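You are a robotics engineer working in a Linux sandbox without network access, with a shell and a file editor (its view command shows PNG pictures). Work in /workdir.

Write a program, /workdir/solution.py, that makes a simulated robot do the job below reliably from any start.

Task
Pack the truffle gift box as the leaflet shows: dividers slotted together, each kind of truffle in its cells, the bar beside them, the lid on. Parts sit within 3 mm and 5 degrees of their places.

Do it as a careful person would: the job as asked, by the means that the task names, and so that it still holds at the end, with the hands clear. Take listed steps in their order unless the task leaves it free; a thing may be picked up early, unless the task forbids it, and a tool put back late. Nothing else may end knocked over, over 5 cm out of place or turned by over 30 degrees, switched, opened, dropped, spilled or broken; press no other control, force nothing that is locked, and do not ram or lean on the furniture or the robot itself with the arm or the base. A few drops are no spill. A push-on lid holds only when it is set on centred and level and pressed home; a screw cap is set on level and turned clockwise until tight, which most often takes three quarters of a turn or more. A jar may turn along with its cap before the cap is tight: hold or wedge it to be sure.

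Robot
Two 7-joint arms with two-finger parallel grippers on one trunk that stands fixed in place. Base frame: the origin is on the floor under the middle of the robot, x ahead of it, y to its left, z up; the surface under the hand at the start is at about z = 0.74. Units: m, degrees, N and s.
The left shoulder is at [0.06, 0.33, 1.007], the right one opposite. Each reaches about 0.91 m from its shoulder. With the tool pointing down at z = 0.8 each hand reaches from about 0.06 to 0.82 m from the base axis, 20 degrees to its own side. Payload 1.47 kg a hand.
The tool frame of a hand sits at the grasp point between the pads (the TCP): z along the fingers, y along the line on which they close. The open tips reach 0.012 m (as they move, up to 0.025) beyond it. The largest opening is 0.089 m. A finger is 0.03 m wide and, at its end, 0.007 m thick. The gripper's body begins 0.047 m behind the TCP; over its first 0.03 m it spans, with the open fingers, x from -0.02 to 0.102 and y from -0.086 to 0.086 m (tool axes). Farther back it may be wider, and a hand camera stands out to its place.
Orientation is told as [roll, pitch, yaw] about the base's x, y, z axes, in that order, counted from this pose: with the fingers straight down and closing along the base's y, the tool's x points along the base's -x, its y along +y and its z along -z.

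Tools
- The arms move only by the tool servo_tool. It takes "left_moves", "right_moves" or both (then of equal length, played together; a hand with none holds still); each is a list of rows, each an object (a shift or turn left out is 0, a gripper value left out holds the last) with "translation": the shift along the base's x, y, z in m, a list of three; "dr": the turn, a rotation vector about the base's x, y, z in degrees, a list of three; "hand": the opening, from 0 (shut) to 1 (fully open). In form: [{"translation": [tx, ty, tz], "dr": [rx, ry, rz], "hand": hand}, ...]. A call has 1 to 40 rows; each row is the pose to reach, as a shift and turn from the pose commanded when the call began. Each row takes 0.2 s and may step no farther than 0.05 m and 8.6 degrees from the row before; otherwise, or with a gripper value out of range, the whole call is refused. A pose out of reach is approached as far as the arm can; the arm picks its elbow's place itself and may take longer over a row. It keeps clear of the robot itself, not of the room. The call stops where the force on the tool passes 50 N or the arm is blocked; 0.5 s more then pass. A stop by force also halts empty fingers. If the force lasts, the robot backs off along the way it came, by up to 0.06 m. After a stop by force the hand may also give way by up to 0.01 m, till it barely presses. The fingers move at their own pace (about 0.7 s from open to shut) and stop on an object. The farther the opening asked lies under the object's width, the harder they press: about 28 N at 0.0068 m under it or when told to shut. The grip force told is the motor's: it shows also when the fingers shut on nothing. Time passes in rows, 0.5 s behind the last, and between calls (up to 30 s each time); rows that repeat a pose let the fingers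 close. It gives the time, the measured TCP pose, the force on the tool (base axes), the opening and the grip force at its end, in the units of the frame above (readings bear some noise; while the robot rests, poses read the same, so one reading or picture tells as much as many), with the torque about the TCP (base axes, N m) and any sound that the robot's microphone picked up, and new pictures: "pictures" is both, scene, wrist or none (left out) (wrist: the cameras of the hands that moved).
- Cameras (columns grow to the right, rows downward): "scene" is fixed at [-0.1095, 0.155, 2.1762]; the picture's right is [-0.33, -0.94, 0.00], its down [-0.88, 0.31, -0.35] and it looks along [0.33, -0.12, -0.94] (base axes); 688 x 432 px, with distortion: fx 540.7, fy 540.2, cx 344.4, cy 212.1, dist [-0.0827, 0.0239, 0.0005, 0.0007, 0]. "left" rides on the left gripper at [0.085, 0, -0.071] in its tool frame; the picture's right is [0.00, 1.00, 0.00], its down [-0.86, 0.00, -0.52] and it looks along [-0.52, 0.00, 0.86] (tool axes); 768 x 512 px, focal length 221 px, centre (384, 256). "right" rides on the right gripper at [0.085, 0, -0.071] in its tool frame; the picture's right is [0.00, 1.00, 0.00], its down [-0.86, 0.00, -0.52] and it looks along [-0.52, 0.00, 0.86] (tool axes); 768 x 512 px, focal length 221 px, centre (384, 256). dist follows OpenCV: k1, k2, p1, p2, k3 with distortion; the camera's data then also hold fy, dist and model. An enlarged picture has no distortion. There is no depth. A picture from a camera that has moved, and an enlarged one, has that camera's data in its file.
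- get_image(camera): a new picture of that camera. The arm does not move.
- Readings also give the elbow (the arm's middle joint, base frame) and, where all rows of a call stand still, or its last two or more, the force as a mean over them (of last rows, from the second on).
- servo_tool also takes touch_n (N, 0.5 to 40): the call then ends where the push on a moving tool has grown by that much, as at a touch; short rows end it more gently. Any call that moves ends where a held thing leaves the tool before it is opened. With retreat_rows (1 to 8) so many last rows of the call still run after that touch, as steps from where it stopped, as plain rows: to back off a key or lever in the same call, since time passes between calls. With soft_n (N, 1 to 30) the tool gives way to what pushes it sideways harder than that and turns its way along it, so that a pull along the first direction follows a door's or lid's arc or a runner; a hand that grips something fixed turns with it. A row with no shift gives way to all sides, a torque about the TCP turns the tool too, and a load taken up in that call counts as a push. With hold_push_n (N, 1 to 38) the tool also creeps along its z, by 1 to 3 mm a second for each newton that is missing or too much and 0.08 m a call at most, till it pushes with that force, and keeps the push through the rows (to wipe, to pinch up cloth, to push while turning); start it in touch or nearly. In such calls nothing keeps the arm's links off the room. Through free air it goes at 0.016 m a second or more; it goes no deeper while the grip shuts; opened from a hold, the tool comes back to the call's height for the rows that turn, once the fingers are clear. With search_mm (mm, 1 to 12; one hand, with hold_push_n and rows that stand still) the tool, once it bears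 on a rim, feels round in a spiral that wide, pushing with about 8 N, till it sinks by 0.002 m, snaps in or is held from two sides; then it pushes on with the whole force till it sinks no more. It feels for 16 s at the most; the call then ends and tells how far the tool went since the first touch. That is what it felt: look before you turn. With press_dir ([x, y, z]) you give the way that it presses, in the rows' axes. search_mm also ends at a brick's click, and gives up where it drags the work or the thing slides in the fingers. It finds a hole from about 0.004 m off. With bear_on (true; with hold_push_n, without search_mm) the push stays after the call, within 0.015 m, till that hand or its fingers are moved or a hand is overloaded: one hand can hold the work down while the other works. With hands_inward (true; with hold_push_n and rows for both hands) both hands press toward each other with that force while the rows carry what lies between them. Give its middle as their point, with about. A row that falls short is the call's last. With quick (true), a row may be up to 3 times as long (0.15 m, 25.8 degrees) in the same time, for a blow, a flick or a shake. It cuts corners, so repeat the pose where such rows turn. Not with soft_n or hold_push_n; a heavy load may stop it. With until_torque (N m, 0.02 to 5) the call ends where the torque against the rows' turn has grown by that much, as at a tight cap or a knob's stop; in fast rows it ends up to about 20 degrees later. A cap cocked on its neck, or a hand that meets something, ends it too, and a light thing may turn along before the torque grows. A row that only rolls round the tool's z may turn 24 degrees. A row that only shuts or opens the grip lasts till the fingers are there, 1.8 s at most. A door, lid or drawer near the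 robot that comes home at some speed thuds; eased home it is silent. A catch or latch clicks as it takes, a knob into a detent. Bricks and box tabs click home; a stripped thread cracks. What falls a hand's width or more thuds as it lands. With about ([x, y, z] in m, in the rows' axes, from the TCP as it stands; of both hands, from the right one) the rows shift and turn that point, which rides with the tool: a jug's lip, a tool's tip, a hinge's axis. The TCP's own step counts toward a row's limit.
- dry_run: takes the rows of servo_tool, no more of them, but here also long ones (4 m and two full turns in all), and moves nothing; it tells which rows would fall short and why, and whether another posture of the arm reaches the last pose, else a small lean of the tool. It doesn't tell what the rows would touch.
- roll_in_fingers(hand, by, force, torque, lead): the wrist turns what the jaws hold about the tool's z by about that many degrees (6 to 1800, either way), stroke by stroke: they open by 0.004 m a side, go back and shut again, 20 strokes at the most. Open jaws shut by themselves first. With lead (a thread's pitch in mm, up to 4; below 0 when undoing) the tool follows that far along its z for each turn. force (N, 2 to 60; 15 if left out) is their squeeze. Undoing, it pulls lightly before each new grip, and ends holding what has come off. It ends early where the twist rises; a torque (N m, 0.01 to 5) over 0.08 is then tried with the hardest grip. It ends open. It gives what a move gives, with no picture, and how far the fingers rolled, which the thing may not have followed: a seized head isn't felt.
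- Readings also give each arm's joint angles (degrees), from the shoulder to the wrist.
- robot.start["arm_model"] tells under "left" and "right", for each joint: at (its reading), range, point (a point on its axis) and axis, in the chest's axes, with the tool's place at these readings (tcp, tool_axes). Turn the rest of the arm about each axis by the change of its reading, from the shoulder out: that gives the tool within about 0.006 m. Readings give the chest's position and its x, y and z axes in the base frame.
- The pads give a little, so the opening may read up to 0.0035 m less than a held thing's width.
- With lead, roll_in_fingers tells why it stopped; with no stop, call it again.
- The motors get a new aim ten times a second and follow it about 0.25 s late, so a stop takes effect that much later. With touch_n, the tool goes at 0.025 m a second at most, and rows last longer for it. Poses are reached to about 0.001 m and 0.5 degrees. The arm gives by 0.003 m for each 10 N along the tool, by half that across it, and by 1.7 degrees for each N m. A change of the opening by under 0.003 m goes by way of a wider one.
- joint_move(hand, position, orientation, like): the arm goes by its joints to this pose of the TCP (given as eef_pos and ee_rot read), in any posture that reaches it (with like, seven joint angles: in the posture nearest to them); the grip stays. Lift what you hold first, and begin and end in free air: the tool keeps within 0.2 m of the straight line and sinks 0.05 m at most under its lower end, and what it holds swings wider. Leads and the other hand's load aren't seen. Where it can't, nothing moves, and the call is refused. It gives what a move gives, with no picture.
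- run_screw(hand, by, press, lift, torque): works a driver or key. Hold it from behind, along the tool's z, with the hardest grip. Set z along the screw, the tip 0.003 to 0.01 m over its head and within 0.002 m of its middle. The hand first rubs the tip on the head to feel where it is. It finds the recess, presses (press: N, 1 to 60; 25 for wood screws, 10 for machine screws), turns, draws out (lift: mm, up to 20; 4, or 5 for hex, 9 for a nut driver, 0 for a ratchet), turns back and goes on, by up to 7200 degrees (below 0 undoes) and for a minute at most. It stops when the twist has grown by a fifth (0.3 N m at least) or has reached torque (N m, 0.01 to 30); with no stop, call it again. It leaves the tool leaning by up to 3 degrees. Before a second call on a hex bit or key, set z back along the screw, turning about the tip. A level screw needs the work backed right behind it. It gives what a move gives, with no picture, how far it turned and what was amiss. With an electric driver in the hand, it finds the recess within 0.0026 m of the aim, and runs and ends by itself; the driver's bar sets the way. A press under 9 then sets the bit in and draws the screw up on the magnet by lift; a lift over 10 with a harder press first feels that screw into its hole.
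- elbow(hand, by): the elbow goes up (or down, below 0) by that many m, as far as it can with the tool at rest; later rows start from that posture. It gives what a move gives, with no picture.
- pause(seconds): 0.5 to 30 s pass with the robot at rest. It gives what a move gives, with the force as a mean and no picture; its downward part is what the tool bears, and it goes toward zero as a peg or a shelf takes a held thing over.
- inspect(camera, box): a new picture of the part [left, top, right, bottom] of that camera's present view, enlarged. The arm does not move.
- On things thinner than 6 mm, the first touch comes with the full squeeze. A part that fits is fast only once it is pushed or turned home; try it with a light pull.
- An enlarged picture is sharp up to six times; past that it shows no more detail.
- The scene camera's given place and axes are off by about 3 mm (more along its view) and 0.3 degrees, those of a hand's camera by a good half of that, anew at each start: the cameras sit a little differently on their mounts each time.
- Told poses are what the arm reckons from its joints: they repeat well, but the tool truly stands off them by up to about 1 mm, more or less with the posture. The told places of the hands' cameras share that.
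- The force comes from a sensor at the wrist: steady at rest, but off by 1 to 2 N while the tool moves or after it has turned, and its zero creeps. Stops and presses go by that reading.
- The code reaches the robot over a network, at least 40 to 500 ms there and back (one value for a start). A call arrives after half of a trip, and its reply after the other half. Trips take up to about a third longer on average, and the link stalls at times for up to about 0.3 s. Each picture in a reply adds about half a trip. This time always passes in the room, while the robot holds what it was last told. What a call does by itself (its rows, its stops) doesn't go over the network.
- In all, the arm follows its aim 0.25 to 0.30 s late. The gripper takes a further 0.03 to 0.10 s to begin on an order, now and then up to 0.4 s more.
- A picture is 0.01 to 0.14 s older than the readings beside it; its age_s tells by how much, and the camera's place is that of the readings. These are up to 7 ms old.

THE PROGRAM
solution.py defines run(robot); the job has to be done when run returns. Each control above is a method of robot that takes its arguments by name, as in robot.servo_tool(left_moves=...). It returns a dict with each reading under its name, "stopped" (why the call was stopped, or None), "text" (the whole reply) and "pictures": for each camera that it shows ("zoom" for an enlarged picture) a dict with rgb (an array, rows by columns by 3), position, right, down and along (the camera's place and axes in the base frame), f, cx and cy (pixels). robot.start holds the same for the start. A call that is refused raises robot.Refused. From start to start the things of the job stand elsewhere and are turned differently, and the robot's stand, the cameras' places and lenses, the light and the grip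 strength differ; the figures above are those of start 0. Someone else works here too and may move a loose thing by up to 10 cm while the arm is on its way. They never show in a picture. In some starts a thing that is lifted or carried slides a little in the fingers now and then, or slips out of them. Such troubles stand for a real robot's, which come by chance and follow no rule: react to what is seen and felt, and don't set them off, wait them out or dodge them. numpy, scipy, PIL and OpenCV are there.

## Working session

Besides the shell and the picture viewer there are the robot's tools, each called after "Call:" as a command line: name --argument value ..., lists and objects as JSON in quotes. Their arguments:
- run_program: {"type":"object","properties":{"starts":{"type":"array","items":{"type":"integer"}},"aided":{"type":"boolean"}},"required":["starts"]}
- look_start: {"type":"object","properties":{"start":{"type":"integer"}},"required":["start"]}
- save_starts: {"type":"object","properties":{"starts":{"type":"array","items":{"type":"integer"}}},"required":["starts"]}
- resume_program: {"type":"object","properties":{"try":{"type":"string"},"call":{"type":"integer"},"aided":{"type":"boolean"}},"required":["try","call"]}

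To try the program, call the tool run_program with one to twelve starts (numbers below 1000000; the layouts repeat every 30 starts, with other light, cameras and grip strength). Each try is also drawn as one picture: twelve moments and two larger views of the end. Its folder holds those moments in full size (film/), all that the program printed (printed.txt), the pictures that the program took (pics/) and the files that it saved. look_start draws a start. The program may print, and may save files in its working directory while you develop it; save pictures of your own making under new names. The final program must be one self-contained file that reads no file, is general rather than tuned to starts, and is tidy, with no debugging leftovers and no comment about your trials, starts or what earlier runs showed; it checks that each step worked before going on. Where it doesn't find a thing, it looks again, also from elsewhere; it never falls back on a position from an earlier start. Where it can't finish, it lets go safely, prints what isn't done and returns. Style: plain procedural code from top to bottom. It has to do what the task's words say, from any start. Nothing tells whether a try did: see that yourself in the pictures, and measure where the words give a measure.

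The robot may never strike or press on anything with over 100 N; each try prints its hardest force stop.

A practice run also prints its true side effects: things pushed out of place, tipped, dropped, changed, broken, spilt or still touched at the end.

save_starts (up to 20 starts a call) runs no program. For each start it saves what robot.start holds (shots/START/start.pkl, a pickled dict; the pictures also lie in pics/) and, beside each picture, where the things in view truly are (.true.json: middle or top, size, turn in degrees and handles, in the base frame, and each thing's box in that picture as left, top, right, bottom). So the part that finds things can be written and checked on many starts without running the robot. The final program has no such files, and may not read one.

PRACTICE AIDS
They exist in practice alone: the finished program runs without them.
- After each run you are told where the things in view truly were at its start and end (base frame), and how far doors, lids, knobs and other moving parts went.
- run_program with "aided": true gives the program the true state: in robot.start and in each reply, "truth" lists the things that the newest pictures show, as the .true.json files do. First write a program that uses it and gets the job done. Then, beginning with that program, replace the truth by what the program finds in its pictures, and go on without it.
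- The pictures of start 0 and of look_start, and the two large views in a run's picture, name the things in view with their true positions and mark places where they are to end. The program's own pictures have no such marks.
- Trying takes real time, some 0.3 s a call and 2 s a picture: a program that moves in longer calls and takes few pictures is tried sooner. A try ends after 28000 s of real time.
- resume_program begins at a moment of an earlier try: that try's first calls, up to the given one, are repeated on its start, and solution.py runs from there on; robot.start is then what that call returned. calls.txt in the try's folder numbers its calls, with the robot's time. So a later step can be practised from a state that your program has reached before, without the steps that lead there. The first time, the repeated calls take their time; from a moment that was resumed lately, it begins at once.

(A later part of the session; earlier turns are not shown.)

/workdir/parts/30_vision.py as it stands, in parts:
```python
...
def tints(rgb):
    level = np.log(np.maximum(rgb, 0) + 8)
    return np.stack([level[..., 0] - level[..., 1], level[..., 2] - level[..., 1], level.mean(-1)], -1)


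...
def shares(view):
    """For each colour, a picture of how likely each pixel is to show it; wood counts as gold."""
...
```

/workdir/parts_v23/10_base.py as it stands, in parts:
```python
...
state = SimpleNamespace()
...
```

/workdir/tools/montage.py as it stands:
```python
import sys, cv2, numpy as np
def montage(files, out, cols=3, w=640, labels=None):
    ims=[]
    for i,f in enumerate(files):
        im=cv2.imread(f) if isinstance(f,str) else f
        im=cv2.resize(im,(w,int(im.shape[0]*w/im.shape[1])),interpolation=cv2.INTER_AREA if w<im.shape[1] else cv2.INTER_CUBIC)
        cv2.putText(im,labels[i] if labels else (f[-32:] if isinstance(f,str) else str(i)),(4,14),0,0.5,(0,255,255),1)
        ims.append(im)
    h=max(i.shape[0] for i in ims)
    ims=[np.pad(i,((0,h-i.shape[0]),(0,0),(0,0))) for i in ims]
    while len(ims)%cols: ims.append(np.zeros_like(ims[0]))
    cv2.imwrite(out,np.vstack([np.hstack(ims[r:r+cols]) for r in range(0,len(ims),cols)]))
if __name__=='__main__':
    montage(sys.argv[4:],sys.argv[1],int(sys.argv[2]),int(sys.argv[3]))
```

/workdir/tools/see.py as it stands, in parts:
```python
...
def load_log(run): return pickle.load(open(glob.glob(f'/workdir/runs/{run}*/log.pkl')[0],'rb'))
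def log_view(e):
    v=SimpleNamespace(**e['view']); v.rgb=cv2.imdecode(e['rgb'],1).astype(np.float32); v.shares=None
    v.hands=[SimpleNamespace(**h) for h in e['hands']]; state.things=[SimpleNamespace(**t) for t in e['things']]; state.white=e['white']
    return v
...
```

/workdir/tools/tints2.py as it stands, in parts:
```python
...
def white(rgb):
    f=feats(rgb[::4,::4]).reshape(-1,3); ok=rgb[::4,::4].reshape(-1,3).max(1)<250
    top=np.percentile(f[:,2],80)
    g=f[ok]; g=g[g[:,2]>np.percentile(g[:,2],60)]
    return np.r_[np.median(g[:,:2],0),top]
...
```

```bash
cd /workdir && cat parts/50_job.py parts/52_dividers.py parts/56_bar_lid.py parts/60_run.py; cat drv/drop.py drv/e11.py drv/e9.py drv/dev.py
```

```text
# ---------------------------------------------------------------- getting ready

# The wrist's angle, and the camera's place from the box.
CALIBRATION_VIEWS = ((300, [-0.03, -0.05, 0.27]), (210, [-0.02, 0.05, 0.3]), (120, [-0.06, -0.03, 0.24]),
                     (45, [0.02, 0.0, 0.3]), (90, [-0.06, 0.06, 0.21]))


def begin(robot):
    state.robot, state.reply, state.things = robot, robot.start, []
    state.aim = {hand: tool(hand) for hand in HANDS}
    state.held, state.watching = dict.fromkeys(HANDS), None
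    state.packed, state.flat_spots, state.false_spots = [], [], []
    state.mount = {hand: np.eye(4) for hand in HANDS}
    state.lens = {hand: make_view(hand, robot.start['pictures'][hand], []) for hand in HANDS}
    for hand in HANDS:
        state.lens[hand].camera = inv(tool(hand)) @ state.lens[hand].camera


def find_things(views):
    """Makes a model of the table from these pictures; True if every large thing shows well in them."""
    state.white = {hand: white_of([view for view in views if view.hand == hand]) for hand in HANDS}
    worst, foot = search(views, LEAFLET_MARKS, [0])
    things = [thing('leaflet', foot @ turn('y', LEAFLET_LEAN), LEAFLET),
              thing('wall', foot @ shift(WALL_BEHIND_LEAFLET - 0.01), WALL)]
    for name, blocks, pattern in (('box', BOX, BOX_MARKS), ('rack', RACK + racked(range(6)), rack_marks(range(6))),
                                  ('lid', LID, LID_MARKS), ('bar', BAR, BAR_MARKS)):
        score, frame = search(views, pattern, range(0, 360, 4), things)
        things.append(thing(name, frame, blocks, marks=pattern))
        setattr(state, name, things[-1])
        worst = min(worst, score)
    state.things = things if worst > 0.35 else []
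    return worst > 0.35


def calibrate(hand):
    """Finds how the camera sits on this hand, from pictures of the box with the hand turned all ways."""
    park(OTHER[hand])
    for _ in range(3):
        before, views = state.box.frame, []
        for wrist, offset in CALIBRATION_VIEWS:
            yaws = bearing(hand, before[:3, 3]) + wrist + np.array([-20, 0, 20])
            views.append(look_from(hand, extent_of(state.box, 0.01), offset, yaws=yaws))
        if fit(views, state.box, mount_spread=ROUGH_MOUNT) > 0.7:
            return
        state.box.frame, state.mount[hand] = before, np.eye(4)
        look_again(state.box, hand)
    raise Stuck(f'the {hand} camera cannot be calibrated on the box')


def measure_wall(hand):
    """Finds the dark line where the table meets the wall, to the left of the leaflet."""
    wall = named('wall')[0]
    grid = 0.001 * np.moveaxis(np.mgrid[-10:45, 230:470:4, 0:1], 0, -1)[:, :, 0]
    view = look_from(hand, apply(wall.frame, grid[::18, ::59].reshape(-1, 3)), [-0.13, 0, 0.27])
    brightness = tints(sample(view.rgb, project(view, apply(wall.frame, grid))))[..., 2]
    profile = np.percentile(brightness - brightness[-1], 75, axis=1)
    if profile.min() < -0.1:
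        wall.frame = wall.frame @ shift(grid[profile.argmin(), 0, 0])


def get_ready():
    for hand in HANDS:
        move(hand, shift(z=1.15 - state.aim[hand][2, 3]) @ state.aim[hand], step=0.04, opening=0.01)
    for hand in HANDS:
        take_posture(hand, PARKING[hand])
    for aside in (0, 0.06, -0.06):
        views = survey(aside)
        if find_things(views):
            break
    else:
        raise Stuck('the parts are not all to be seen')
    seek_truffles(views)
    calibrate('right')
    calibrate('left')
    measure_wall('left')


# ---------------------------------------------------------------- dividers

NUDGES = ((0, 0), (0, 0), (0.0008, 0), (-0.0008, 0), (0, 0.0012), (0, -0.0012), (0.0016, 0), (-0.0016, 0))


def make_divider(index):
    """A short divider fits either way round; a long one is held between two crossings, with its near end in view."""
    if index < 4:
        blocks, holds = SHORT, [(0, 0), (0, 180)]
        seats = [shift(SHORT_PLACES[index], 0, FLOOR) @ turn('z', yaw) for yaw in (90, -90)]
        notches = [(x, 0, DIVIDER_HEIGHT - z) for x in LONG_PLACES for z in (0.001, 0.003, 0.005)]
    else:
        blocks, holds = LONG, [(-0.0265, 0), (0.0195, 180)]
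        seats = [shift(LONG_MIDDLE, LONG_PLACES[index - 4], FLOOR)]
        notches = [(x - LONG_MIDDLE, 0, z) for x in SHORT_PLACES for z in (0.002, 0.004, 0.006)]
    return thing('divider', state.rack.frame @ rack_slot(index), blocks,
                 index=index, colour=GOLD, depth=0.01, holds=holds, seats=seats, signs=np.array(notches))


def pick_divider(hand, divider):
    rack, slot, rest = state.rack, rack_slot(divider.index), range(divider.index + 1, 6)
    outline = outline_of(hand, thickness_of(divider) + FINGER_ROOM)
    beside = [thing('rack', inv(slot), RACK + racked(rest))]
    grips = [(cost, slot @ grip) for cost, grip in top_grips(hand, divider) if clearance(grip, outline, beside, -1) > 0]
    rack.blocks, rack.marks = RACK + racked([divider.index, *rest]), rack_marks([divider.index, *rest])
    held = pick(hand, rack, grips, thickness_of(divider))
    rack.blocks, rack.marks, divider.frame = RACK + racked(rest), rack_marks(rest), rack.frame @ slot
    if not held:
        return None
    state.things.append(divider)
    hold_square(hand, divider)
    move(hand, backed(state.aim[hand], 0.03), step=0.006)
    return hand


def insert_divider(hand, divider):
    """Feels the divider into its guides and presses it down; True if it is seen to be home."""
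    for tries, nudge in enumerate(NUDGES):
        for height in (0.06, 0.036) if tries else (0.036,):
            hover = shift(-0.016 * np.sign(divider.grip[0, 0]), 0.014, height)
            seat = line_up(hand, divider, hover, SPREAD * [3, 0.4, 2, 0.7, 3, 0.4])
        goal = state.box.frame @ seat @ shift(*nudge) @ inv(divider.grip)
        play(hand, path(hand, state.aim[hand], raised(goal, 0.03), 0.006) + [raised(goal, 0.026)] * 2)
        if lower(hand, goal, 3) < 0.0203 and lower(hand, raised(goal, -0.004), 8) < 0.006:
            let_go(hand, thickness_of(divider) + FINGER_ROOM)
            move(hand, raised(goal, 0.04))
            return joins_box(box_views(hand, extent_of(state.box)), divider, seat, SPREAD * [0.3, 1, 2, 2, 3, 1])
        move(hand, raised(goal, 0.036), step=0.006)
    raise Stuck('a divider does not go in')


def fit_dividers(indices):
    for index in indices:
        if state.watching != 'right':
            park('right')
            locate(state.rack, 'left')
            watch_box('right')
        put_in('left', make_divider(index), pick_divider, pick_cuboid, insert_divider)


# ---------------------------------------------------------------- the bar

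def pick_bar(hand, bar):
    park(OTHER[hand])
    locate(bar, hand)
    if not pick(hand, bar, top_grips(hand, bar, range(-28, 29, 4), (0, -8, 8)), thickness_of(bar)):
        return None
    hold_square(hand, bar)
    move(hand, backed(state.aim[hand], 0.03), step=0.008)
    return hand


def insert_bar(hand, bar):
    seat = line_up(hand, bar, shift(z=0.042), SPREAD * [2, 0.4, 2, 2, 3, 0.5])
    goal = state.box.frame @ clear_of_box(hand, seat, inv(bar.grip), 0.026) @ inv(bar.grip)
    move(hand, raised(goal, 0.03))
    lower(hand, goal, 5)
    let_go(hand, 0.026)
    move(hand, raised(goal, 0.04))
    view = view_from_above(hand, apply(seat, CUBE * [0.085, 0.085, 0.027]), 0.22)
    return joins_box([view], bar, seat, SPREAD * [3, 3, 0, 0, 0, 3])


def pack_bar():
    bar = state.bar
    bar.colour, bar.depth = ORANGE, 0.007
    bar.holds = list(itertools.product((0, 0.015, -0.015, 0.03, -0.03, 0.042, -0.042), (0, 180)))
    bar.seats = [shift(BAR_PLACE, 0, FLOOR) @ turn('z', yaw) for yaw in (90, -90)]
    bar.signs = np.array([(x, y, 0.027) for x in np.arange(-0.04, 0.04, 0.001) for y in (-0.002, 0.002)])
    put_in('right', bar, pick_bar, pick_cuboid, insert_bar)


# ---------------------------------------------------------------- the lid

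BOW_WIDTH = 0.036


def bow_grips(hand, lid):
    grips = [tool_at((0, 0, 0.0415 + tip_depth(0.03)), yaw) for yaw in range(0, 360, 90)]
    return [(0, grip) for grip in grips if seat_for(hand, lid.seats, grip) is not None]


def lift_lid(hand, lid):
    take_hold(hand, lid)
    move(hand, raised(state.aim[hand], 0.04), step=0.008)
    return hand


def pick_lid(hand, lid):
    park(OTHER[hand])
    locate(lid, hand)
    return lift_lid(hand, lid) if pick(hand, lid, bow_grips(hand, lid), BOW_WIDTH) else None


def pick_fallen_lid(hand, lid):
    grip = approach(hand, lid, bow_grips(hand, lid), BOW_WIDTH + FINGER_ROOM)
    if grip is None:
        return None
    fit([snap(hand, extent_of(lid, 0.01))], lid, SPREAD * 2, reach=0.006)
    return lift_lid(hand, lid) if grasp(hand, lid.frame @ grip, BOW_WIDTH) else None


def set_lid_on(hand, lid):
    """Sets the lid on level and presses it home; True if it is seen to be there."""
    for _ in range(4):
        seat = line_up(hand, lid, shift(z=0.04), SPREAD * [2, 2, 2, 3, 3, 3])
        goal = state.box.frame @ seat @ inv(lid.grip)
        move(hand, raised(goal, 0.034))
        if lower(hand, goal, 6) < 0.003:
            lower(hand, raised(goal, -0.008), 15)
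            let_go(hand, BOW_WIDTH + FINGER_ROOM)
            move(hand, raised(goal, 0.05))
            return is_home([snap(h, extent_of(lid, 0.01)) for h in (hand, OTHER[hand])], lid, seat, SPREAD * 2)
        move(hand, raised(goal, 0.04), step=0.006)
    raise Stuck('the lid does not go on')


def close_lid():
    lid = state.lid
    lid.colour, lid.seats = PURPLE, [shift(z=FLOOR) @ turn('z', yaw) for yaw in (0, 180)]
    put_in('left', lid, pick_lid, pick_fallen_lid, set_lid_on)


# ---------------------------------------------------------------- the job

def withdraw(hand):
    """Sets down what the hand still holds, and takes the hand out of the way."""
    try:
        if state.held[hand]:
            lower(hand, shift(z=TABLE - state.aim[hand][2, 3]) @ state.aim[hand], 3)
            let_go(hand, width(hand) + FINGER_ROOM)
            move(hand, backed(state.aim[hand], 0.04))
        travel(hand, PARKING[hand])
    except Dropped:
        withdraw(hand)


def run(robot):
    begin(robot)
    steps = [('finding the parts', get_ready, ()),
             ('the short dividers', fit_dividers, [range(4)]),
             ('the long dividers', fit_dividers, [range(4, 6)]),
             ('the truffles', pack_truffles, ()),
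             ('the bar', pack_bar, ()),
             ('the lid', close_lid, ())]
    for number, (_, step, arguments) in enumerate(steps):
        try:
            step(*arguments)
        except (Stuck, robot.Refused) as trouble:
            print(f'Stopped: {trouble}. Not done:', ', '.join(name for name, _, _ in steps[number:]))
            break
    else:
        print('The box is packed and closed.')
    for hand in HANDS:
        withdraw(hand)


DROPS, TOPPLE = [], 12
def dropping(inner, hover):
    def outer(hand, item):
        if DROPS and DROPS[0] is None: DROPS.pop(0)
        elif DROPS:
            part, dx, dy, yaw = DROPS.pop(0)
            watch_box(OTHER[hand])
            seat = seat_for(hand, item.seats, inv(item.grip))
            goal = state.box.frame @ seat @ shift(z=hover) @ inv(item.grip)
            way = path(hand, state.aim[hand], goal, 0.005)
            at = shift(dx, dy, 0) @ way[int(part * (len(way) - 1))] @ turn('z', yaw)
            while clearance(at, laden_outline(hand, 0.04), obstacles(hand)) < 0.008: at = raised(at, 0.005)
            travel(hand, at)
            frame = item.frame.copy()
            if item.name == 'divider' and TOPPLE: move(hand, state.aim[hand] @ turn('x', TOPPLE))
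            let_go(hand, width(hand) + 0.02)
            item.frame[:3, 3] = (frame[:3, 3] + item.taken_at) / 2
            note('LET FALL at', mm(frame))
            raise Dropped(item)
        return inner(hand, item)
    return outer
insert_divider = dropping(insert_divider, 0.04)
insert_bar = dropping(insert_bar, 0.042)
set_lid_on = dropping(set_lid_on, 0.04)
def job(robot):
    begin(Counter(robot))
    get_ready()
    chance = np.random.default_rng(int(1e4 * robot.start['left_eef_pos'][0]))
    def draw(): return (chance.choice([chance.uniform(0, 1), chance.uniform(0.7, 1), 1]), *chance.uniform(-0.012, 0.012, 2), chance.uniform(-8, 8))
    fit_dividers(range(6))
    DROPS[:] = [draw(), draw()]
    pack_bar()
    DROPS[:] = [draw(), draw()]
    close_lid()
    print('all in')
def run(robot): guarded(lambda: job(robot))
def job(robot):
    resume(robot, '023_start26', 65)
    DROPS.extend([(0.5, 0, 0, 0)])
    put_in('left', make_divider(0), pick_divider, pick_cuboid, insert_divider)
def run(robot): guarded(lambda: job(robot))


import pickle, time, copy, traceback, sys
np.set_printoptions(suppress=True, linewidth=160, precision=4)
LOG = []
NOTES = open('notes.txt', 'w', buffering=1)
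def note(*a):
    print('%4d %6.1f' % (state.robot.n, state.reply['time']), *a, file=NOTES)
def alarm(*a):
    note('!!', *a)
def mm(f):
    return 'None' if f is None else '(%.1f %.1f %.1f | %.1f %.1f %.1f)' % (*(f[:3, 3] * 1000), *Rotation.from_matrix(f[:3, :3]).as_rotvec(degrees=True))
def plain(ns): return {k: copy.deepcopy(v) for k, v in vars(ns).items() if k not in ('marks', 'shares', 'rgb', 'hands')}
_take_view = take_view
def take_view(hand, window):
    v = _take_view(hand, window)
    v.index = len(LOG)
    LOG.append(dict(view=plain(v), rgb=cv2.imencode('.jpg', v.rgb.astype(np.uint8), [1, 95])[1], hands=[plain(h) for h in v.hands], things=[plain(t) for t in state.things], white=copy.deepcopy(getattr(state, 'white', None)), time=state.reply['time'], call=state.robot.n, truth=state.robot.last.get('truth')))
    return v
_fit = fit
def fit(views, item, *a, **k):
    f0 = item.frame
    q = _fit(views, item, *a, **k)
    note('  fit', item.name, [v.index for v in views], '%.2f' % q, mm(inv(f0) @ item.frame))
    for v in views:
        LOG[v.index].setdefault('fits', []).append((plain(item), v.camera.copy(), [plain(t) for t in state.things if t is not item]))
    return q
_search = search
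def search(views, *a, **k):
    q, f = _search(views, *a, **k)
    note('  search', [v.index for v in views], '%.2f' % q, mm(f))
    return q, f
_fit_truffle = fit_truffle
def fit_truffle(views, guess, *a, **k):
    q, f, kind = _fit_truffle(views, guess, *a, **k)
    note('  truffle', [v.index for v in views], KINDS[kind], '%.2f' % q, np.round(f[:3, 3] * 1000, 1), np.round((f[:3, 3] - guess) * 1000, 1), 'tilt %.0f' % tilt_of(f[:3, 2]))
    for v in views: LOG[v.index].setdefault('truffles', []).append(f)
    return q, f, kind
_servo = servo
def servo(hand, poses, *a, **k):
    ok = _servo(hand, poses, *a, **k)
    if not ok and not state.reply['stopped']: alarm('  SHORT', hand, mm(inv(poses[-1]) @ tool(hand)), [l for l in state.reply['text'].split(chr(10)) if not l.startswith(('left_', 'right_', 'time', 'chest'))][:2])
    return ok
class Counter:
    def __init__(self, robot, n=0): self.__dict__.update(r=robot, n=n, last={})
    def __getattr__(self, name):
        a = getattr(self.r, name)
        if not callable(a) or name == 'Refused': return a
        def call(*x, **k):
            self.n += 1; out = a(*x, **k); self.last = out
            if name == 'dry_run' and 'every row is in reach' not in out['text']: note('  dry:', out['text'][:170])
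            if name == 'servo_tool' and out['stopped']:
                (note if 'as was asked' in out['stopped'] else alarm)('  STOP', out['stopped'][:60])
            if name == 'servo_tool':
                for key in out:
                    if 'sound' in key and out[key]: note('  sound', out[key])
            return out
        return call
def describe(x):
    if isinstance(x, np.ndarray) and x.shape == (4, 4): return mm(x)
    if isinstance(x, SimpleNamespace): return getattr(x, 'name', 'view')
    if isinstance(x, tuple): return '(' + ','.join(describe(y) for y in x) + ')'
    if isinstance(x, float): return '%.4f' % x
    return str(x)[:20] if not isinstance(x, list) else '[%d]' % len(x)
def traced(name, save=False, loud=False):
    if name not in globals(): return
    inner = globals()[name]
    def outer(*a, **k):
        (alarm if loud else note)('>', name, *[describe(x) for x in a], *(['j', np.round(reading(a[0], 'joint angles')).astype(int).tolist()] if save and a and a[0] in HANDS else []))
        if save: save_state()
        return inner(*a, **k)
    globals()[name] = outer
def resulted(name):
    if name not in globals(): return
    inner = globals()[name]
    def outer(*a, **k):
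        out = inner(*a, **k)
        note('   ', name, '->', describe(out), *(['F', reading(a[0], 'wrist_force'), 'w', width(a[0]), reading(a[0], 'grip_force')] if name in ('lower', 'set_fingers') else [np.round(reading(a[0], 'joint angles'))] if name == 'take_posture' else []))
        return out
    globals()[name] = outer
def save_state():
    keep = {k: v for k, v in vars(state).items() if k not in ('robot', 'lens', 'reply')}
    keep['lens'] = {h: SimpleNamespace(**{**vars(v), 'rgb': np.zeros((512, 768, 0))}) for h, v in state.lens.items()}
    keep['reply'] = {k: v for k, v in state.reply.items() if k != 'pictures'}
    pickle.dump(keep, open('state_%d.pkl' % state.robot.n, 'wb'))
def resume(robot, run, call):
    import glob
    vars(state).update(pickle.load(open(glob.glob(f'/workdir/runs/{run}*/state_{call}.pkl')[0], 'rb')))
    state.robot = Counter(robot, call)
for _n in ('put_in', 'fill_cell', 'pack_bar', 'close_lid', 'calibrate', 'withdraw', 'pack_truffles', 'fit_dividers'): traced(_n, save=True)
for _n in ('stand_up', 'seek_missing', 'look_again', 'find_fallen', 'hand_over'): traced(_n, loud=True, save=_n == 'find_fallen')
for _n in ('locate', 'set_in_cell', 'insert_divider', 'survey', 'centre_in_cell', 'pick_cuboid', 'measure_wall'): traced(_n)
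for _n in ('take_posture', 'lower', 'set_fingers', 'is_home', 'approach', 'grasp', 'hand_over', 'find_things'): resulted(_n)
_look_into = look_into
def look_into(hand, cell):
    t = _look_into(hand, cell)
    note('    look_into', hand, cell, *([KINDS[t.kind], np.round(1000 * apply(inv(state.box.frame @ cell_frame(*cell)), t.frame[:3, 3]), 1), 'tilt %.0f' % tilt_of(t.frame[:3, 2])] if t else [None]))
    return t
_fit_colour = fit_colour
def fit_colour(views, item):
    q = _fit_colour(views, item)
    note('  colour', item.name, [v.index for v in views], '%.2f' % q, mm(item.frame))
    for v in views: LOG[v.index].setdefault('fits', []).append((plain(item), v.camera.copy(), [plain(t) for t in state.things if t is not item]))
    return q
_turn_right_way = turn_right_way
def turn_right_way(views, item):
    note('  right way', _turn_right_way(views, item), mm(item.frame))
    c = apply(item.frame, corners_of(item.blocks)).mean(0)
    ts = [t for t in state.robot.last.get('truth') or [] if item.name in t['name']]
    if ts:
        t = min(ts, key=lambda t: norm(t['centre'] - c))
        note('    true', np.round(1000 * (c - t['centre']), 1), 'yaw', t['yaw'], 'tilt', t.get('tilt'), '| mine yaw %.0f tilt %.0f' % (heading(item.frame[:3, 0]), tilt_of(item.frame[:3, 2])))
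_init = Dropped.__init__
def _dropped(self, item): alarm('DROPPED', item.name, mm(item.frame)); _init(self, item)
Dropped.__init__ = _dropped
Dropped.__str__ = lambda self: 'dropped'
def guarded(job):
    try:
        job()
    except Exception:
        traceback.print_exc(file=NOTES); print(traceback.format_exc()[-120:])
    finally:
        pickle.dump(LOG, open('log.pkl', 'wb'))
_run = run
def run(robot):
    guarded(lambda: _run(Counter(robot)))
```

```bash
cd /workdir && cat tools/see.py tools/brief.sh tools/moves.py; ls runs | tail -20; for s in 9; do tools/brief.sh 030_start$s 202 | head -120; done
```

```text
# usage: see.py RUN cols width i j k ...   (draws logged views with their fits)
exec(open('tools/dev.py').read())
def load_log(run): return pickle.load(open(glob.glob(f'/workdir/runs/{run}*/log.pkl')[0],'rb'))
def log_view(e):
    v=SimpleNamespace(**e['view']); v.rgb=cv2.imdecode(e['rgb'],1).astype(np.float32); v.shares=None
    v.hands=[SimpleNamespace(**h) for h in e['hands']]; state.things=[SimpleNamespace(**t) for t in e['things']]; state.white=e['white']
    return v
if __name__=='__main__':
    L=load_log(sys.argv[1]); ims=[]
    for a in sys.argv[4:]:
        e=L[int(a.rstrip('r'))]; v=log_view(e); im=np.ascontiguousarray(v.rgb.astype(np.uint8)[:,:,::-1])
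        if not a.endswith('r'):
            for it,cam,others in {f[0]['name']:f for f in e.get('fits',[])}.values():
                v.camera=cam; state.things=[SimpleNamespace(**t) for t in others]; im=draw(v,SimpleNamespace(**it),0.0005,im)
            for f in e.get('truffles',[])[-1:]:
                im=draw_truffle(v,f)
        ims.append(im)
    montage(ims,'view/a.png',int(sys.argv[2]),int(sys.argv[3]),sys.argv[4:])
#!/bin/bash
# usage: brief.sh RUN from_call [to_call]   (short form of the notes)
awk -v a=$2 -v b=${3:-99999} '$1>=a && $1<=b' runs/$1/notes.txt | grep -v "set_fingers\|STOP stopped in row.*changed\|take_posture -> True\|search" | awk '{ $2=""; print }' | sed 's/F \[.*//; s/<function.*//' | cut -c1-${W:-125}
# usage: moves.py RUN word  (prints the logged true places of things whose name holds the word, when they change)
import sys,pickle,glob,numpy as np
L=pickle.load(open(glob.glob(f'/workdir/runs/{sys.argv[1]}*/log.pkl')[0],'rb'))
seen=[]
for i,e in enumerate(L):
    for t in (e['truth'] or []):
        if sys.argv[2] in t['name']:
            c=np.array(t['centre'])
            if not any(n==t['name'] and np.linalg.norm(c-p)<0.0015 for n,p in seen):
                seen.append((t['name'],c)); print(i,e['call'],t['name'],c,{k:v for k,v in t.items() if k not in('name','centre','box','size')})
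023_start11
023_start14
023_start2
023_start22
023_start26
023_start4
023_start8
024_start26
025_start26
026_start26
027_start26
028_start26
029_start0
029_start1
029_start19
029_start3
030_start12
030_start25
030_start6
030_start9
202  fit box [53, 54] 0.87 (-0.3 -0.1 -0.1 | 0.0 0.0 0.0)
202  fit divider [53, 54] 0.95 (0.0 0.6 0.1 | -0.5 -0.1 0.0)
202  is_home -> True
202  > pack_bar
202  > put_in right bar 
204  > locate bar right
210  fit bar [55, 56] 1.00 (0.6 -3.0 -2.1 | -0.5 -0.0 -2.3)
212  approach -> (0.0 0.0 44.8 | 0.0 180.0 0.0)
213  fit bar [57] 0.00 (0.0 -0.0 2.1 | 0.5 0.0 0.0)
213  > locate bar right
219  fit bar [58, 59] 0.00 (0.0 -0.0 2.1 | 0.5 0.0 0.0)
219  !! > look_again bar right
225  fit bar [60, 61] 1.00 (7.2 2.0 -0.7 | -0.1 -0.0 2.3)
231  fit bar [62, 63] 0.94 (-0.2 0.3 -0.6 | -0.3 -0.0 0.3)
233  approach -> (0.0 0.0 44.8 | 0.0 180.0 0.0)
234  fit bar [64] 0.94 (0.8 0.4 0.5 | 0.4 0.0 0.1)
236  lower -> 0.0004 
237  grasp -> True
244  LET FALL at (550.1 -107.0 782.6 | 0.2 -0.6 162.7)
244  !! DROPPED bar (660.3 -191.8 760.9 | 0.2 -0.6 162.7)
244  !! > find_fallen right bar j [-19, 32, 48, 110, -30, 52, 62]
255  colour bar [66, 67] 1.77 (546.4 -123.1 744.1 | 14.0 -4.1 -12.5)
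264  colour bar [68, 69, 70] 2.45 (549.7 -121.6 742.9 | 22.2 -2.6 -12.2)
264  fit bar [68, 69, 70] 0.65 (-2.5 0.1 0.8 | 1.0 -1.0 0.2)
264  right way [0.304 0.3119 0.3107 0.304 ] (544.4 -131.6 768.4 | -155.9 16.9 -5.1)
264  > pick_cuboid right bar
266  approach -> (-31.0 -0.0 -17.8 | -0.0 0.0 0.0)
268  lower -> 0.0002 
271  grasp -> False
271  !! > find_fallen right bar j [-23, 15, 41, 136, 25, 22, 6]
277  colour bar [71, 72] 1.66 (553.0 -100.0 746.9 | -4.2 -76.7 156.0)
289  colour bar [73, 74, 75] 2.45 (552.9 -101.0 746.2 | -4.1 -71.7 158.6)
289  fit bar [73, 74, 75] 0.64 (2.0 3.6 -1.7 | 5.6 -0.1 0.1)
289  right way [0.3687 0.4594 0.4587 0.37 ] (548.7 -120.3 762.1 | 9.2 165.0 65.1)
289  > pick_cuboid right bar
291  approach -> (38.8 -0.0 -17.8 | 0.0 0.0 180.0)
293  lower -> 0.0000 
296  grasp -> False
296  !! > find_fallen right bar j [-65, 54, 69, 137, -20, 19, 17]
305  colour bar [76, 77] 1.37 (553.4 -95.2 767.7 | -9.2 -174.3 38.5)
314  colour bar [78, 79, 80] 2.15 (550.3 -105.1 767.8 | -159.1 8.3 -1.5)
314  fit bar [78, 79, 80] 0.60 (-0.9 2.8 4.4 | 9.9 0.1 0.3)
314  right way [0.3832 0.3467 0.3474 0.3847] (549.2 -106.1 762.8 | 9.5 171.8 47.0)
314  > pick_cuboid right bar
316  approach -> (23.2 -0.0 -17.8 | 0.0 0.0 180.0)
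318  lower -> -0.0004 
321  grasp -> False
321  !! > find_fallen right bar j [8, 17, 8, 128, 52, 34, -22]
327  colour bar [81, 82] 0.96 (556.5 -71.0 760.8 | -6.7 -124.3 123.5)
336  colour bar [83, 84, 85] 1.50 (555.0 -71.2 750.3 | -7.3 -127.1 120.5)
336  fit bar [83, 84, 85] 0.91 (1.2 1.0 0.8 | 3.7 -0.7 -0.5)
336  right way [0.4289 0.3699 0.3684 0.4289] (553.8 -71.8 749.2 | -5.8 -123.2 124.6)
336  > pick_cuboid right bar
338  approach -> (-54.2 -27.3 13.5 | -90.0 0.0 0.0)
340  lower -> 0.0001 
341  grasp -> True
342  !! > hand_over right bar 0 [14]
348  fit bar [86, 87] 0.79 (-1.3 4.8 -0.1 | 0.0 0.1 4.6)
350  lower -> -0.0002 
351  grasp -> True
353  hand_over -> True
359  LET FALL at (504.5 -70.2 786.9 | -0.1 -0.0 -2.3)
359  !! DROPPED bar (495.6 -20.7 821.7 | -0.1 -0.0 -2.3)
359  !! > find_fallen right bar j [-18, -55, 12, 158, 39, 62, 111]
367  colour bar [89, 90] 1.28 (502.0 -99.0 740.5 | 0.5 10.8 173.7)
376  colour bar [91, 92, 93] 2.24 (504.2 -91.9 742.4 | -1.5 -29.9 171.4)
376  fit bar [91, 92, 93] 0.51 (2.6 1.8 -7.9 | -3.4 -0.1 -0.3)
376  > survey 0
395  colour bar [94, 95, 96, 97, 98] 2.00 (502.3 -96.8 766.6 | 178.5 -9.7 -0.2)
404  colour bar [99, 100, 101] 2.19 (503.8 -100.5 767.4 | 9.3 178.7 14.3)
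404  fit bar [99, 100, 101] 0.75 (3.2 -2.0 9.2 | -4.8 -0.1 0.3)
404  right way [0.3313 0.332 0.3357 0.3322] (501.3 -94.2 731.8 | 14.0 -0.8 -6.2)
404  > pick_cuboid right bar
406  approach -> (0.0 1.5 44.7 | 176.0 -0.0 0.0)
408  lower -> 0.0044 
410  grasp -> False
410  !! > find_fallen right bar j [11, 16, 13, 128, 9, 32, 22]
416  colour bar [102, 103] 1.22 (503.2 -96.9 739.4 | 0.0 -0.1 174.5)
425  colour bar [104, 105, 106] 2.23 (505.1 -91.9 742.3 | -1.5 -29.1 171.4)
425  fit bar [104, 105, 106] 0.78 (2.6 6.8 -9.3 | 7.6 0.1 0.0)
425  right way [0.3119 0.2952 0.295 0.3118] (502.1 -95.0 731.3 | -1.0 -17.7 172.9)
425  > pick_cuboid right bar
427  approach -> (0.0 0.0 44.8 | 0.0 180.0 0.0)
429  lower -> 0.0047 
431  grasp -> False
431  !! > find_fallen right bar j [-9, 18, 33, 129, 1, 30, 27]
437  colour bar [107, 108] 1.21 (503.5 -95.9 739.6 | -0.1 -3.0 174.6)
446  colour bar [109, 110, 111] 2.13 (505.0 -91.7 743.1 | 0.2 -26.1 171.8)
446  fit bar [109, 110, 111] 0.52 (2.2 0.9 -9.0 | -5.9 1.1 0.2)
446  > survey 0
468  colour bar [112, 113, 114, 115, 116] 1.85 (504.0 -96.2 739.4 | -0.1 0.2 173.7)
477  colour bar [117, 118, 119] 2.16 (505.6 -95.7 740.4 | -0.6 -10.6 173.7)
477  fit bar [117, 118, 119] 0.83 (3.2 -0.5 -8.7 | -5.2 0.1 -0.3)
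477  right way [0.2928 0.3373 0.3373 0.2923] (501.9 -99.5 758.3 | 9.8 178.0 18.9)
477  > pick_cuboid right bar
479  approach -> (7.8 -0.0 -17.8 | 0.0 0.0 180.0)
481  lower -> 0.0035 
483  grasp -> False
```

```bash
cd /workdir && python3 tools/moves.py 030_start9 bar; python3 tools/see.py 030_start9 3 500 68 69 70 104 105 106
```

```text
(no output)
```

View /workdir/view/a.png

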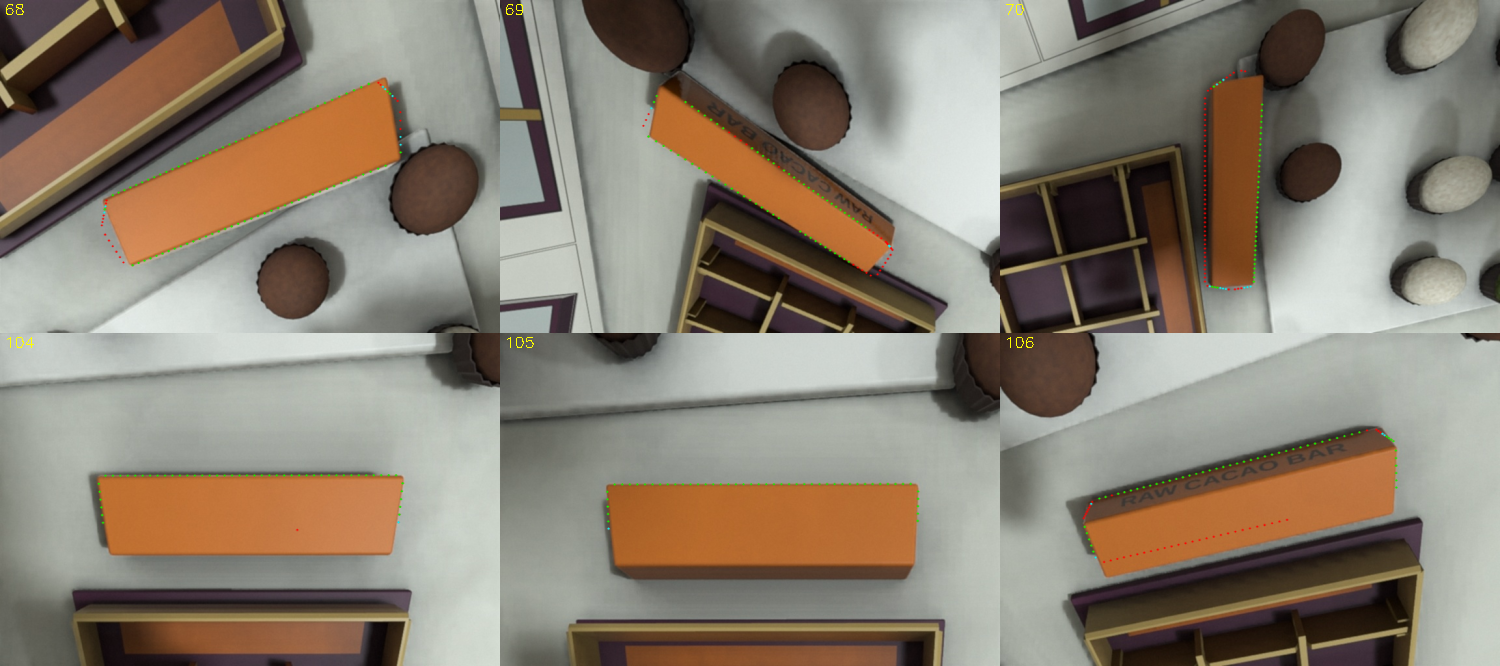

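```bash
cd /workdir && cat tools/dev.py | head -60; cat > /tmp/a.py <<'E'
exec(open('tools/see.py').read().split("if __name__")[0])
L=load_log('030_start9')
print([ (t['name']) for t in (L[104]['truth'] or [])], L[104]['truth'] is None)
for i,pts in ((106,[(230,140),(260,128),(170,160),(250,170)]),(105,[(250,240),(250,180)]),(69,[(240,160),(240,125),(300,175)])):
    v=log_view(L[i]); s=v.rgb.shape[1]/500
    t=tints(cv2.GaussianBlur(v.rgb,(0,0),2))-state.white[v.hand]
    for x,y in pts: print(i,v.rgb[int(y*s),int(x*s)],t[int(y*s),int(x*s)].round(2), shares(v)[:,int(y*s),int(x*s)].round(2))
E
python3 /tmp/a.py; tools/brief.sh 030_start25 267 | cut -c1-110 | head -50;  tools/brief.sh 030_start12 264 | cut -c1-110| head -60
```

```text
import sys,pickle,glob,json,time
sys.path.insert(0,'/workdir/tools')
for f in sorted(glob.glob('/workdir/parts/*.py')): exec(compile(open(f).read(),f,'exec'))
from montage import montage
np.set_printoptions(suppress=True,linewidth=170,precision=4)
def survey_log(s): return pickle.load(open([p for r in ('009','010','011') for p in glob.glob(f'/workdir/runs/{r}_start{s}/log.pkl')][0],'rb'))
def truth_of(s):
    out={}
    for c in ('scene','left','right'):
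        for t in json.load(open(f'/workdir/shots/{s}/pics/000_{c}.true.json'))['things']: out[(t['name'],tuple(t['centre']))]=t
    return list(out.values())
def dev_views(L):
    state.mount={'left':np.eye(4),'right':np.eye(4)}; V=[]
    for p in L:
        state.reply=p['state']
        V.append(make_view(p['hand'],p,[thing('hand',tool(h),gripper_blocks(float(reading(h,'width')))) for h in ('left','right')])); V[-1].p=p
    state.white={h:white_of([v for v in V[:5] if v.hand==h]) for h in ('left','right')}
    return V
def desc(f): return '%.3f %.3f %4.0f'%(f[0,3],f[1,3],heading(f[:3,0]))
COARSE=pickle.load(open('/workdir/view/coarse.pkl','rb'))
def draw(view,item,reach=0.001,im=None):
    if im is None: im=np.ascontiguousarray(np.clip(view.rgb,0,255).astype(np.uint8)[:,:,::-1])
    others=[t for t in state.things if t is not item]
    P,px,*_=visible_edges(view,item,others,reach)
    Q,N,_=find_edges(view,item,others,reach)
    for u in px: cv2.circle(im,tuple(np.round(u*16).astype(int)),16,(0,0,255),-1,cv2.LINE_AA,4)
    if len(Q):
        e=(apply(inv(view.camera)@item.frame,Q)*N).sum(1)
        for u,r in zip(project(view,apply(item.frame,Q)),e): cv2.circle(im,tuple(np.round(u*16).astype(int)),18,(0,255,0) if abs(r)<0.0005 else (255,255,0),-1,cv2.LINE_AA,4)
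    return im
def draw_truffle(view,frame):
    im=np.ascontiguousarray(np.clip(view.rgb,0,255).astype(np.uint8)[:,:,::-1])
    P=apply(frame,SKIN); front=((view.camera[:3,3]-P)*(SKIN_NORMALS@frame[:3,:3].T)).sum(1)>0
    for u,p in zip(project(view,P[front]),PAPER[front]): cv2.circle(im,tuple(np.round(u).astype(int)),2,(0,255,255) if p else (255,0,0),-1)
    return im
def scene(s):
    L=survey_log(s); c=COARSE[s]
    box=thing('box',c['box'],BOX); lid=thing('lid',c['lid'],LID); rack=thing('rack',c['rack'],RACK+racked(range(6))); bar=thing('bar',c['bar'],BAR)
    state.things=[thing('leaflet',c['leaf'],LEAFLET),box,lid,rack,bar]
    return L,dev_views(L)
def load_state(run,call):
    vars(state).update(pickle.load(open(glob.glob(f'/workdir/runs/{run}*/state_{call}.pkl')[0],'rb')))
def mm(f):
    return 'None' if f is None else '(%.1f %.1f %.1f | %.1f %.1f %.1f)' % (*(f[:3, 3] * 1000), *Rotation.from_matrix(f[:3, :3]).as_rotvec(degrees=True))
['gift box', 'short card divider', 'short card divider', 'short card divider', 'short card divider', 'long card divider', 'long card divider', 'cocoa truffle', 'cocoa truffle', 'cocoa truffle', 'coconut truffle', 'coconut truffle', 'coconut truffle', 'pistachio truffle', 'pistachio truffle', 'pistachio truffle'] False
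106 [97. 71. 57.] [ 0.31 -0.17 -0.96] [0.   0.   0.01 0.   0.01 0.97 0.   0.   0.  ]
106 [87. 54. 34.] [ 0.41 -0.32 -1.13] [0.   0.   0.01 0.93 0.   0.   0.   0.   0.  ]
106 [64. 55. 51.] [ 0.21 -0.07 -1.08] [0.   0.   0.   0.   0.99 0.   0.   0.   0.  ]
106 [185. 111.  55.] [ 0.51 -0.59 -0.57] [0. 0. 0. 1. 0. 0. 0. 0. 0.]
105 [84. 58. 44.] [ 0.34 -0.21 -1.1 ] [0.   0.   0.01 0.   0.   0.98 0.   0.   0.  ]
105 [180. 104.  45.] [ 0.54 -0.7  -0.65] [0. 0. 0. 1. 0. 0. 0. 0. 0.]
69 [195. 115.  52.] [ 0.54 -0.7  -0.58] [0. 0. 0. 1. 0. 0. 0. 0. 0.]
69 [72. 53. 38.] [ 0.32 -0.19 -1.26] [0.   0.   0.04 0.   0.01 0.95 0.   0.   0.  ]
69 [94. 70. 58.] [ 0.29 -0.14 -0.96] [0.   0.   0.01 0.   0.07 0.92 0.   0.   0.  ]
267  fit box [69, 70] 0.92 (-0.6 -0.3 -0.1 | 0.0 0.1 -0.1)
267  fit divider [69, 70] 0.96 (0.0 -0.7 -0.1 | 0.7 -0.2 -0.2)
267  is_home -> True
267  > pack_bar
267  > put_in right bar 
269  > locate bar right
275  fit bar [71, 72] 0.99 (1.7 -1.4 -1.2 | -0.5 0.0 -1.0)
277  approach -> (0.0 0.0 44.8 | 0.0 180.0 0.0)
278  fit bar [73] 1.00 (0.5 0.4 0.6 | 0.5 -0.0 0.0)
280  lower -> 0.0003 
281  grasp -> True
288  LET FALL at (417.5 107.0 786.4 | 0.6 -0.1 -177.7)
288  !! DROPPED bar (541.4 -101.5 762.9 | 0.6 -0.1 -177.7)
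288  !! > find_fallen right bar j [10, 37, 49, 103, -34, 55, 71]
299  colour bar [75, 76] 0.07 (401.3 107.8 790.6 | 132.1 3.3 6.3)
299  > survey 0
318  colour bar [77, 78, 79, 80, 81] 1.08 (414.2 103.5 790.4 | -171.3 -3.6 -1.8)
327  colour bar [82, 83, 84] 1.68 (417.3 106.3 765.5 | -2.3 -1.4 3.5)
327  fit bar [82, 83, 84] 0.89 (0.5 0.8 -0.2 | 1.7 -0.0 -0.3)
327  right way [1.2511 0.7551 0.7551 1.2508] (417.7 107.1 765.3 | -0.6 -1.4 3.2)
327  > pick_cuboid right bar
329  approach -> (0.0 0.0 44.8 | 180.0 -0.0 0.0)
331  lower -> -0.0002 
332  grasp -> True
339  LET FALL at (412.3 123.4 788.7 | -0.1 -0.2 15.0)
339  !! DROPPED bar (415.0 115.5 777.0 | -0.1 -0.2 15.0)
339  !! > find_fallen right bar j [50, 28, 3, 101, -2, 50, 39]
347  colour bar [86, 87] 0.41 (404.7 120.5 753.7 | 9.9 1.3 13.1)
356  colour bar [88, 89, 90] 0.99 (411.5 121.4 748.8 | 0.9 4.1 -167.0)
356  fit bar [88, 89, 90] 0.83 (1.0 1.0 -1.1 | 1.3 -0.2 -0.2)
356  right way [1.1259 0.7335 0.7376 1.1271] (410.8 120.3 747.7 | 1.5 -0.6 12.7)
356  > pick_cuboid right bar
358  approach -> (0.0 0.0 44.8 | 180.0 -0.0 0.0)
360  lower -> 0.0004 
361  grasp -> True
369  fit box [92, 93] 0.91 (-0.6 -0.1 0.0 | 0.1 -0.1 0.2)
369  fit bar [92, 93] 0.98 (0.6 -0.5 -2.3 | -0.5 1.1 -0.0)
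369  fit bar [92] 0.94 (-0.2 -0.0 -0.0 | -0.0 -0.0 0.0)
371  lower -> 0.0003 
376  fit box [94] 0.93 (0.2 0.7 -0.0 | -0.0 -0.2 0.0)
376  fit bar [94] 0.45 (0.7 0.9 0.0 | -0.0 -0.0 -0.6)
376  is_home -> False
376  !! > find_fallen right bar j [-17, 5, 76, 131, -24, 40, 64]
387  colour bar [95, 96] 0.42 (401.2 121.7 770.7 | -169.2 -19.1 -3.8)
402  colour bar [97, 98, 99] 0.00 (264.6 45.3 815.5 | -161.0 -45.8 -8.1)
402  > survey 0
424  colour bar [100, 101, 102, 103, 104] 0.02 (195.0 622.5 797.7 | -91.2 69.9 -22.3)
424  > survey -0.0600
443  colour bar [105, 106, 107, 108, 109] 0.00 (111.9 656.5 797.2 | -48.3 37.6 -68.8)
264  fit box [67] 0.73 (-0.6 -0.0 0.4 | 0.0 -0.1 0.1)
264  fit bar [67] 0.90 (0.6 -0.3 -0.0 | 0.0 0.0 0.2)
264  is_home -> True
264  > close_lid
264  > put_in left lid 
266  > locate lid left
274  fit lid [68, 69] 0.87 (0.2 1.2 -0.2 | -0.1 -0.0 0.6)
276  approach -> (0.0 0.0 66.0 | 180.0 -0.0 0.0)
277  fit lid [70] 0.74 (-0.3 0.1 0.0 | 0.0 -0.1 0.1)
279  lower -> -0.0002 
280  grasp -> True
287  LET FALL at (515.1 351.8 780.1 | 0.1 0.1 71.9)
287  !! DROPPED lid (508.9 350.5 759.9 | 0.1 0.1 71.9)
287  !! > find_fallen left lid j [56, 14, -60, 130, 18, 45, 56]
299  colour lid [72, 73] 1.18 (515.9 354.0 746.2 | 3.4 -4.7 -108.5)
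309  colour lid [74, 75, 76] 0.54 (495.8 158.4 774.0 | -10.8 18.0 160.4)
309  > survey 0
329  colour lid [77, 78, 79, 80, 81] 1.65 (514.9 353.1 743.8 | 2.2 -3.0 -108.1)
340  colour lid [82, 83, 84] 0.00 (623.9 37.4 817.7 | 9.2 -3.8 117.3)
340  > survey -0.0600
360  colour lid [85, 86, 87, 88, 89] 1.56 (514.4 353.1 740.4 | -0.7 -0.5 71.4)
371  colour lid [90, 91, 92] 1.57 (515.1 354.8 746.9 | -1.1 -0.4 71.5)
371  fit lid [90, 91, 92] 0.92 (-2.0 -0.3 -0.6 | -3.7 -0.4 0.2)
373  approach -> (0.0 0.0 66.0 | 180.0 -0.0 0.0)
374  fit lid [93] 0.32 (4.5 -0.4 -6.7 | 4.6 -0.0 -1.0)
376  lower -> 0.0163 
378  grasp -> False
378  !! > find_fallen left lid j [3, 8, -6, 130, 1, 42, 66]
385  colour lid [94, 95] 1.06 (486.6 368.3 739.5 | -0.0 0.0 70.5)
397  colour lid [96, 97, 98] 0.00 (646.0 113.8 844.2 | 1.5 1.5 155.8)
397  > survey 0
414  colour lid [99, 100, 101, 102, 103] 1.58 (485.8 367.9 739.6 | -0.0 -0.1 70.6)
425  colour lid [104, 105, 106] 0.39 (464.2 172.9 784.4 | -16.4 19.6 158.5)
425  > survey -0.0600
442  colour lid [107, 108, 109, 110, 111] 1.24 (484.6 368.2 746.4 | 4.1 2.2 70.5)
453  colour lid [112, 113, 114] 0.42 (336.0 404.5 755.9 | 5.2 6.0 70.1)
```

```bash
cd /workdir && python3 tools/see.py 030_start25 3 500 94 94r 97r && cp view/a.png view/b.png && python3 tools/see.py 030_start12 3 500 74r 75r 76r 90 91 93
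```

```text
(no output)
```

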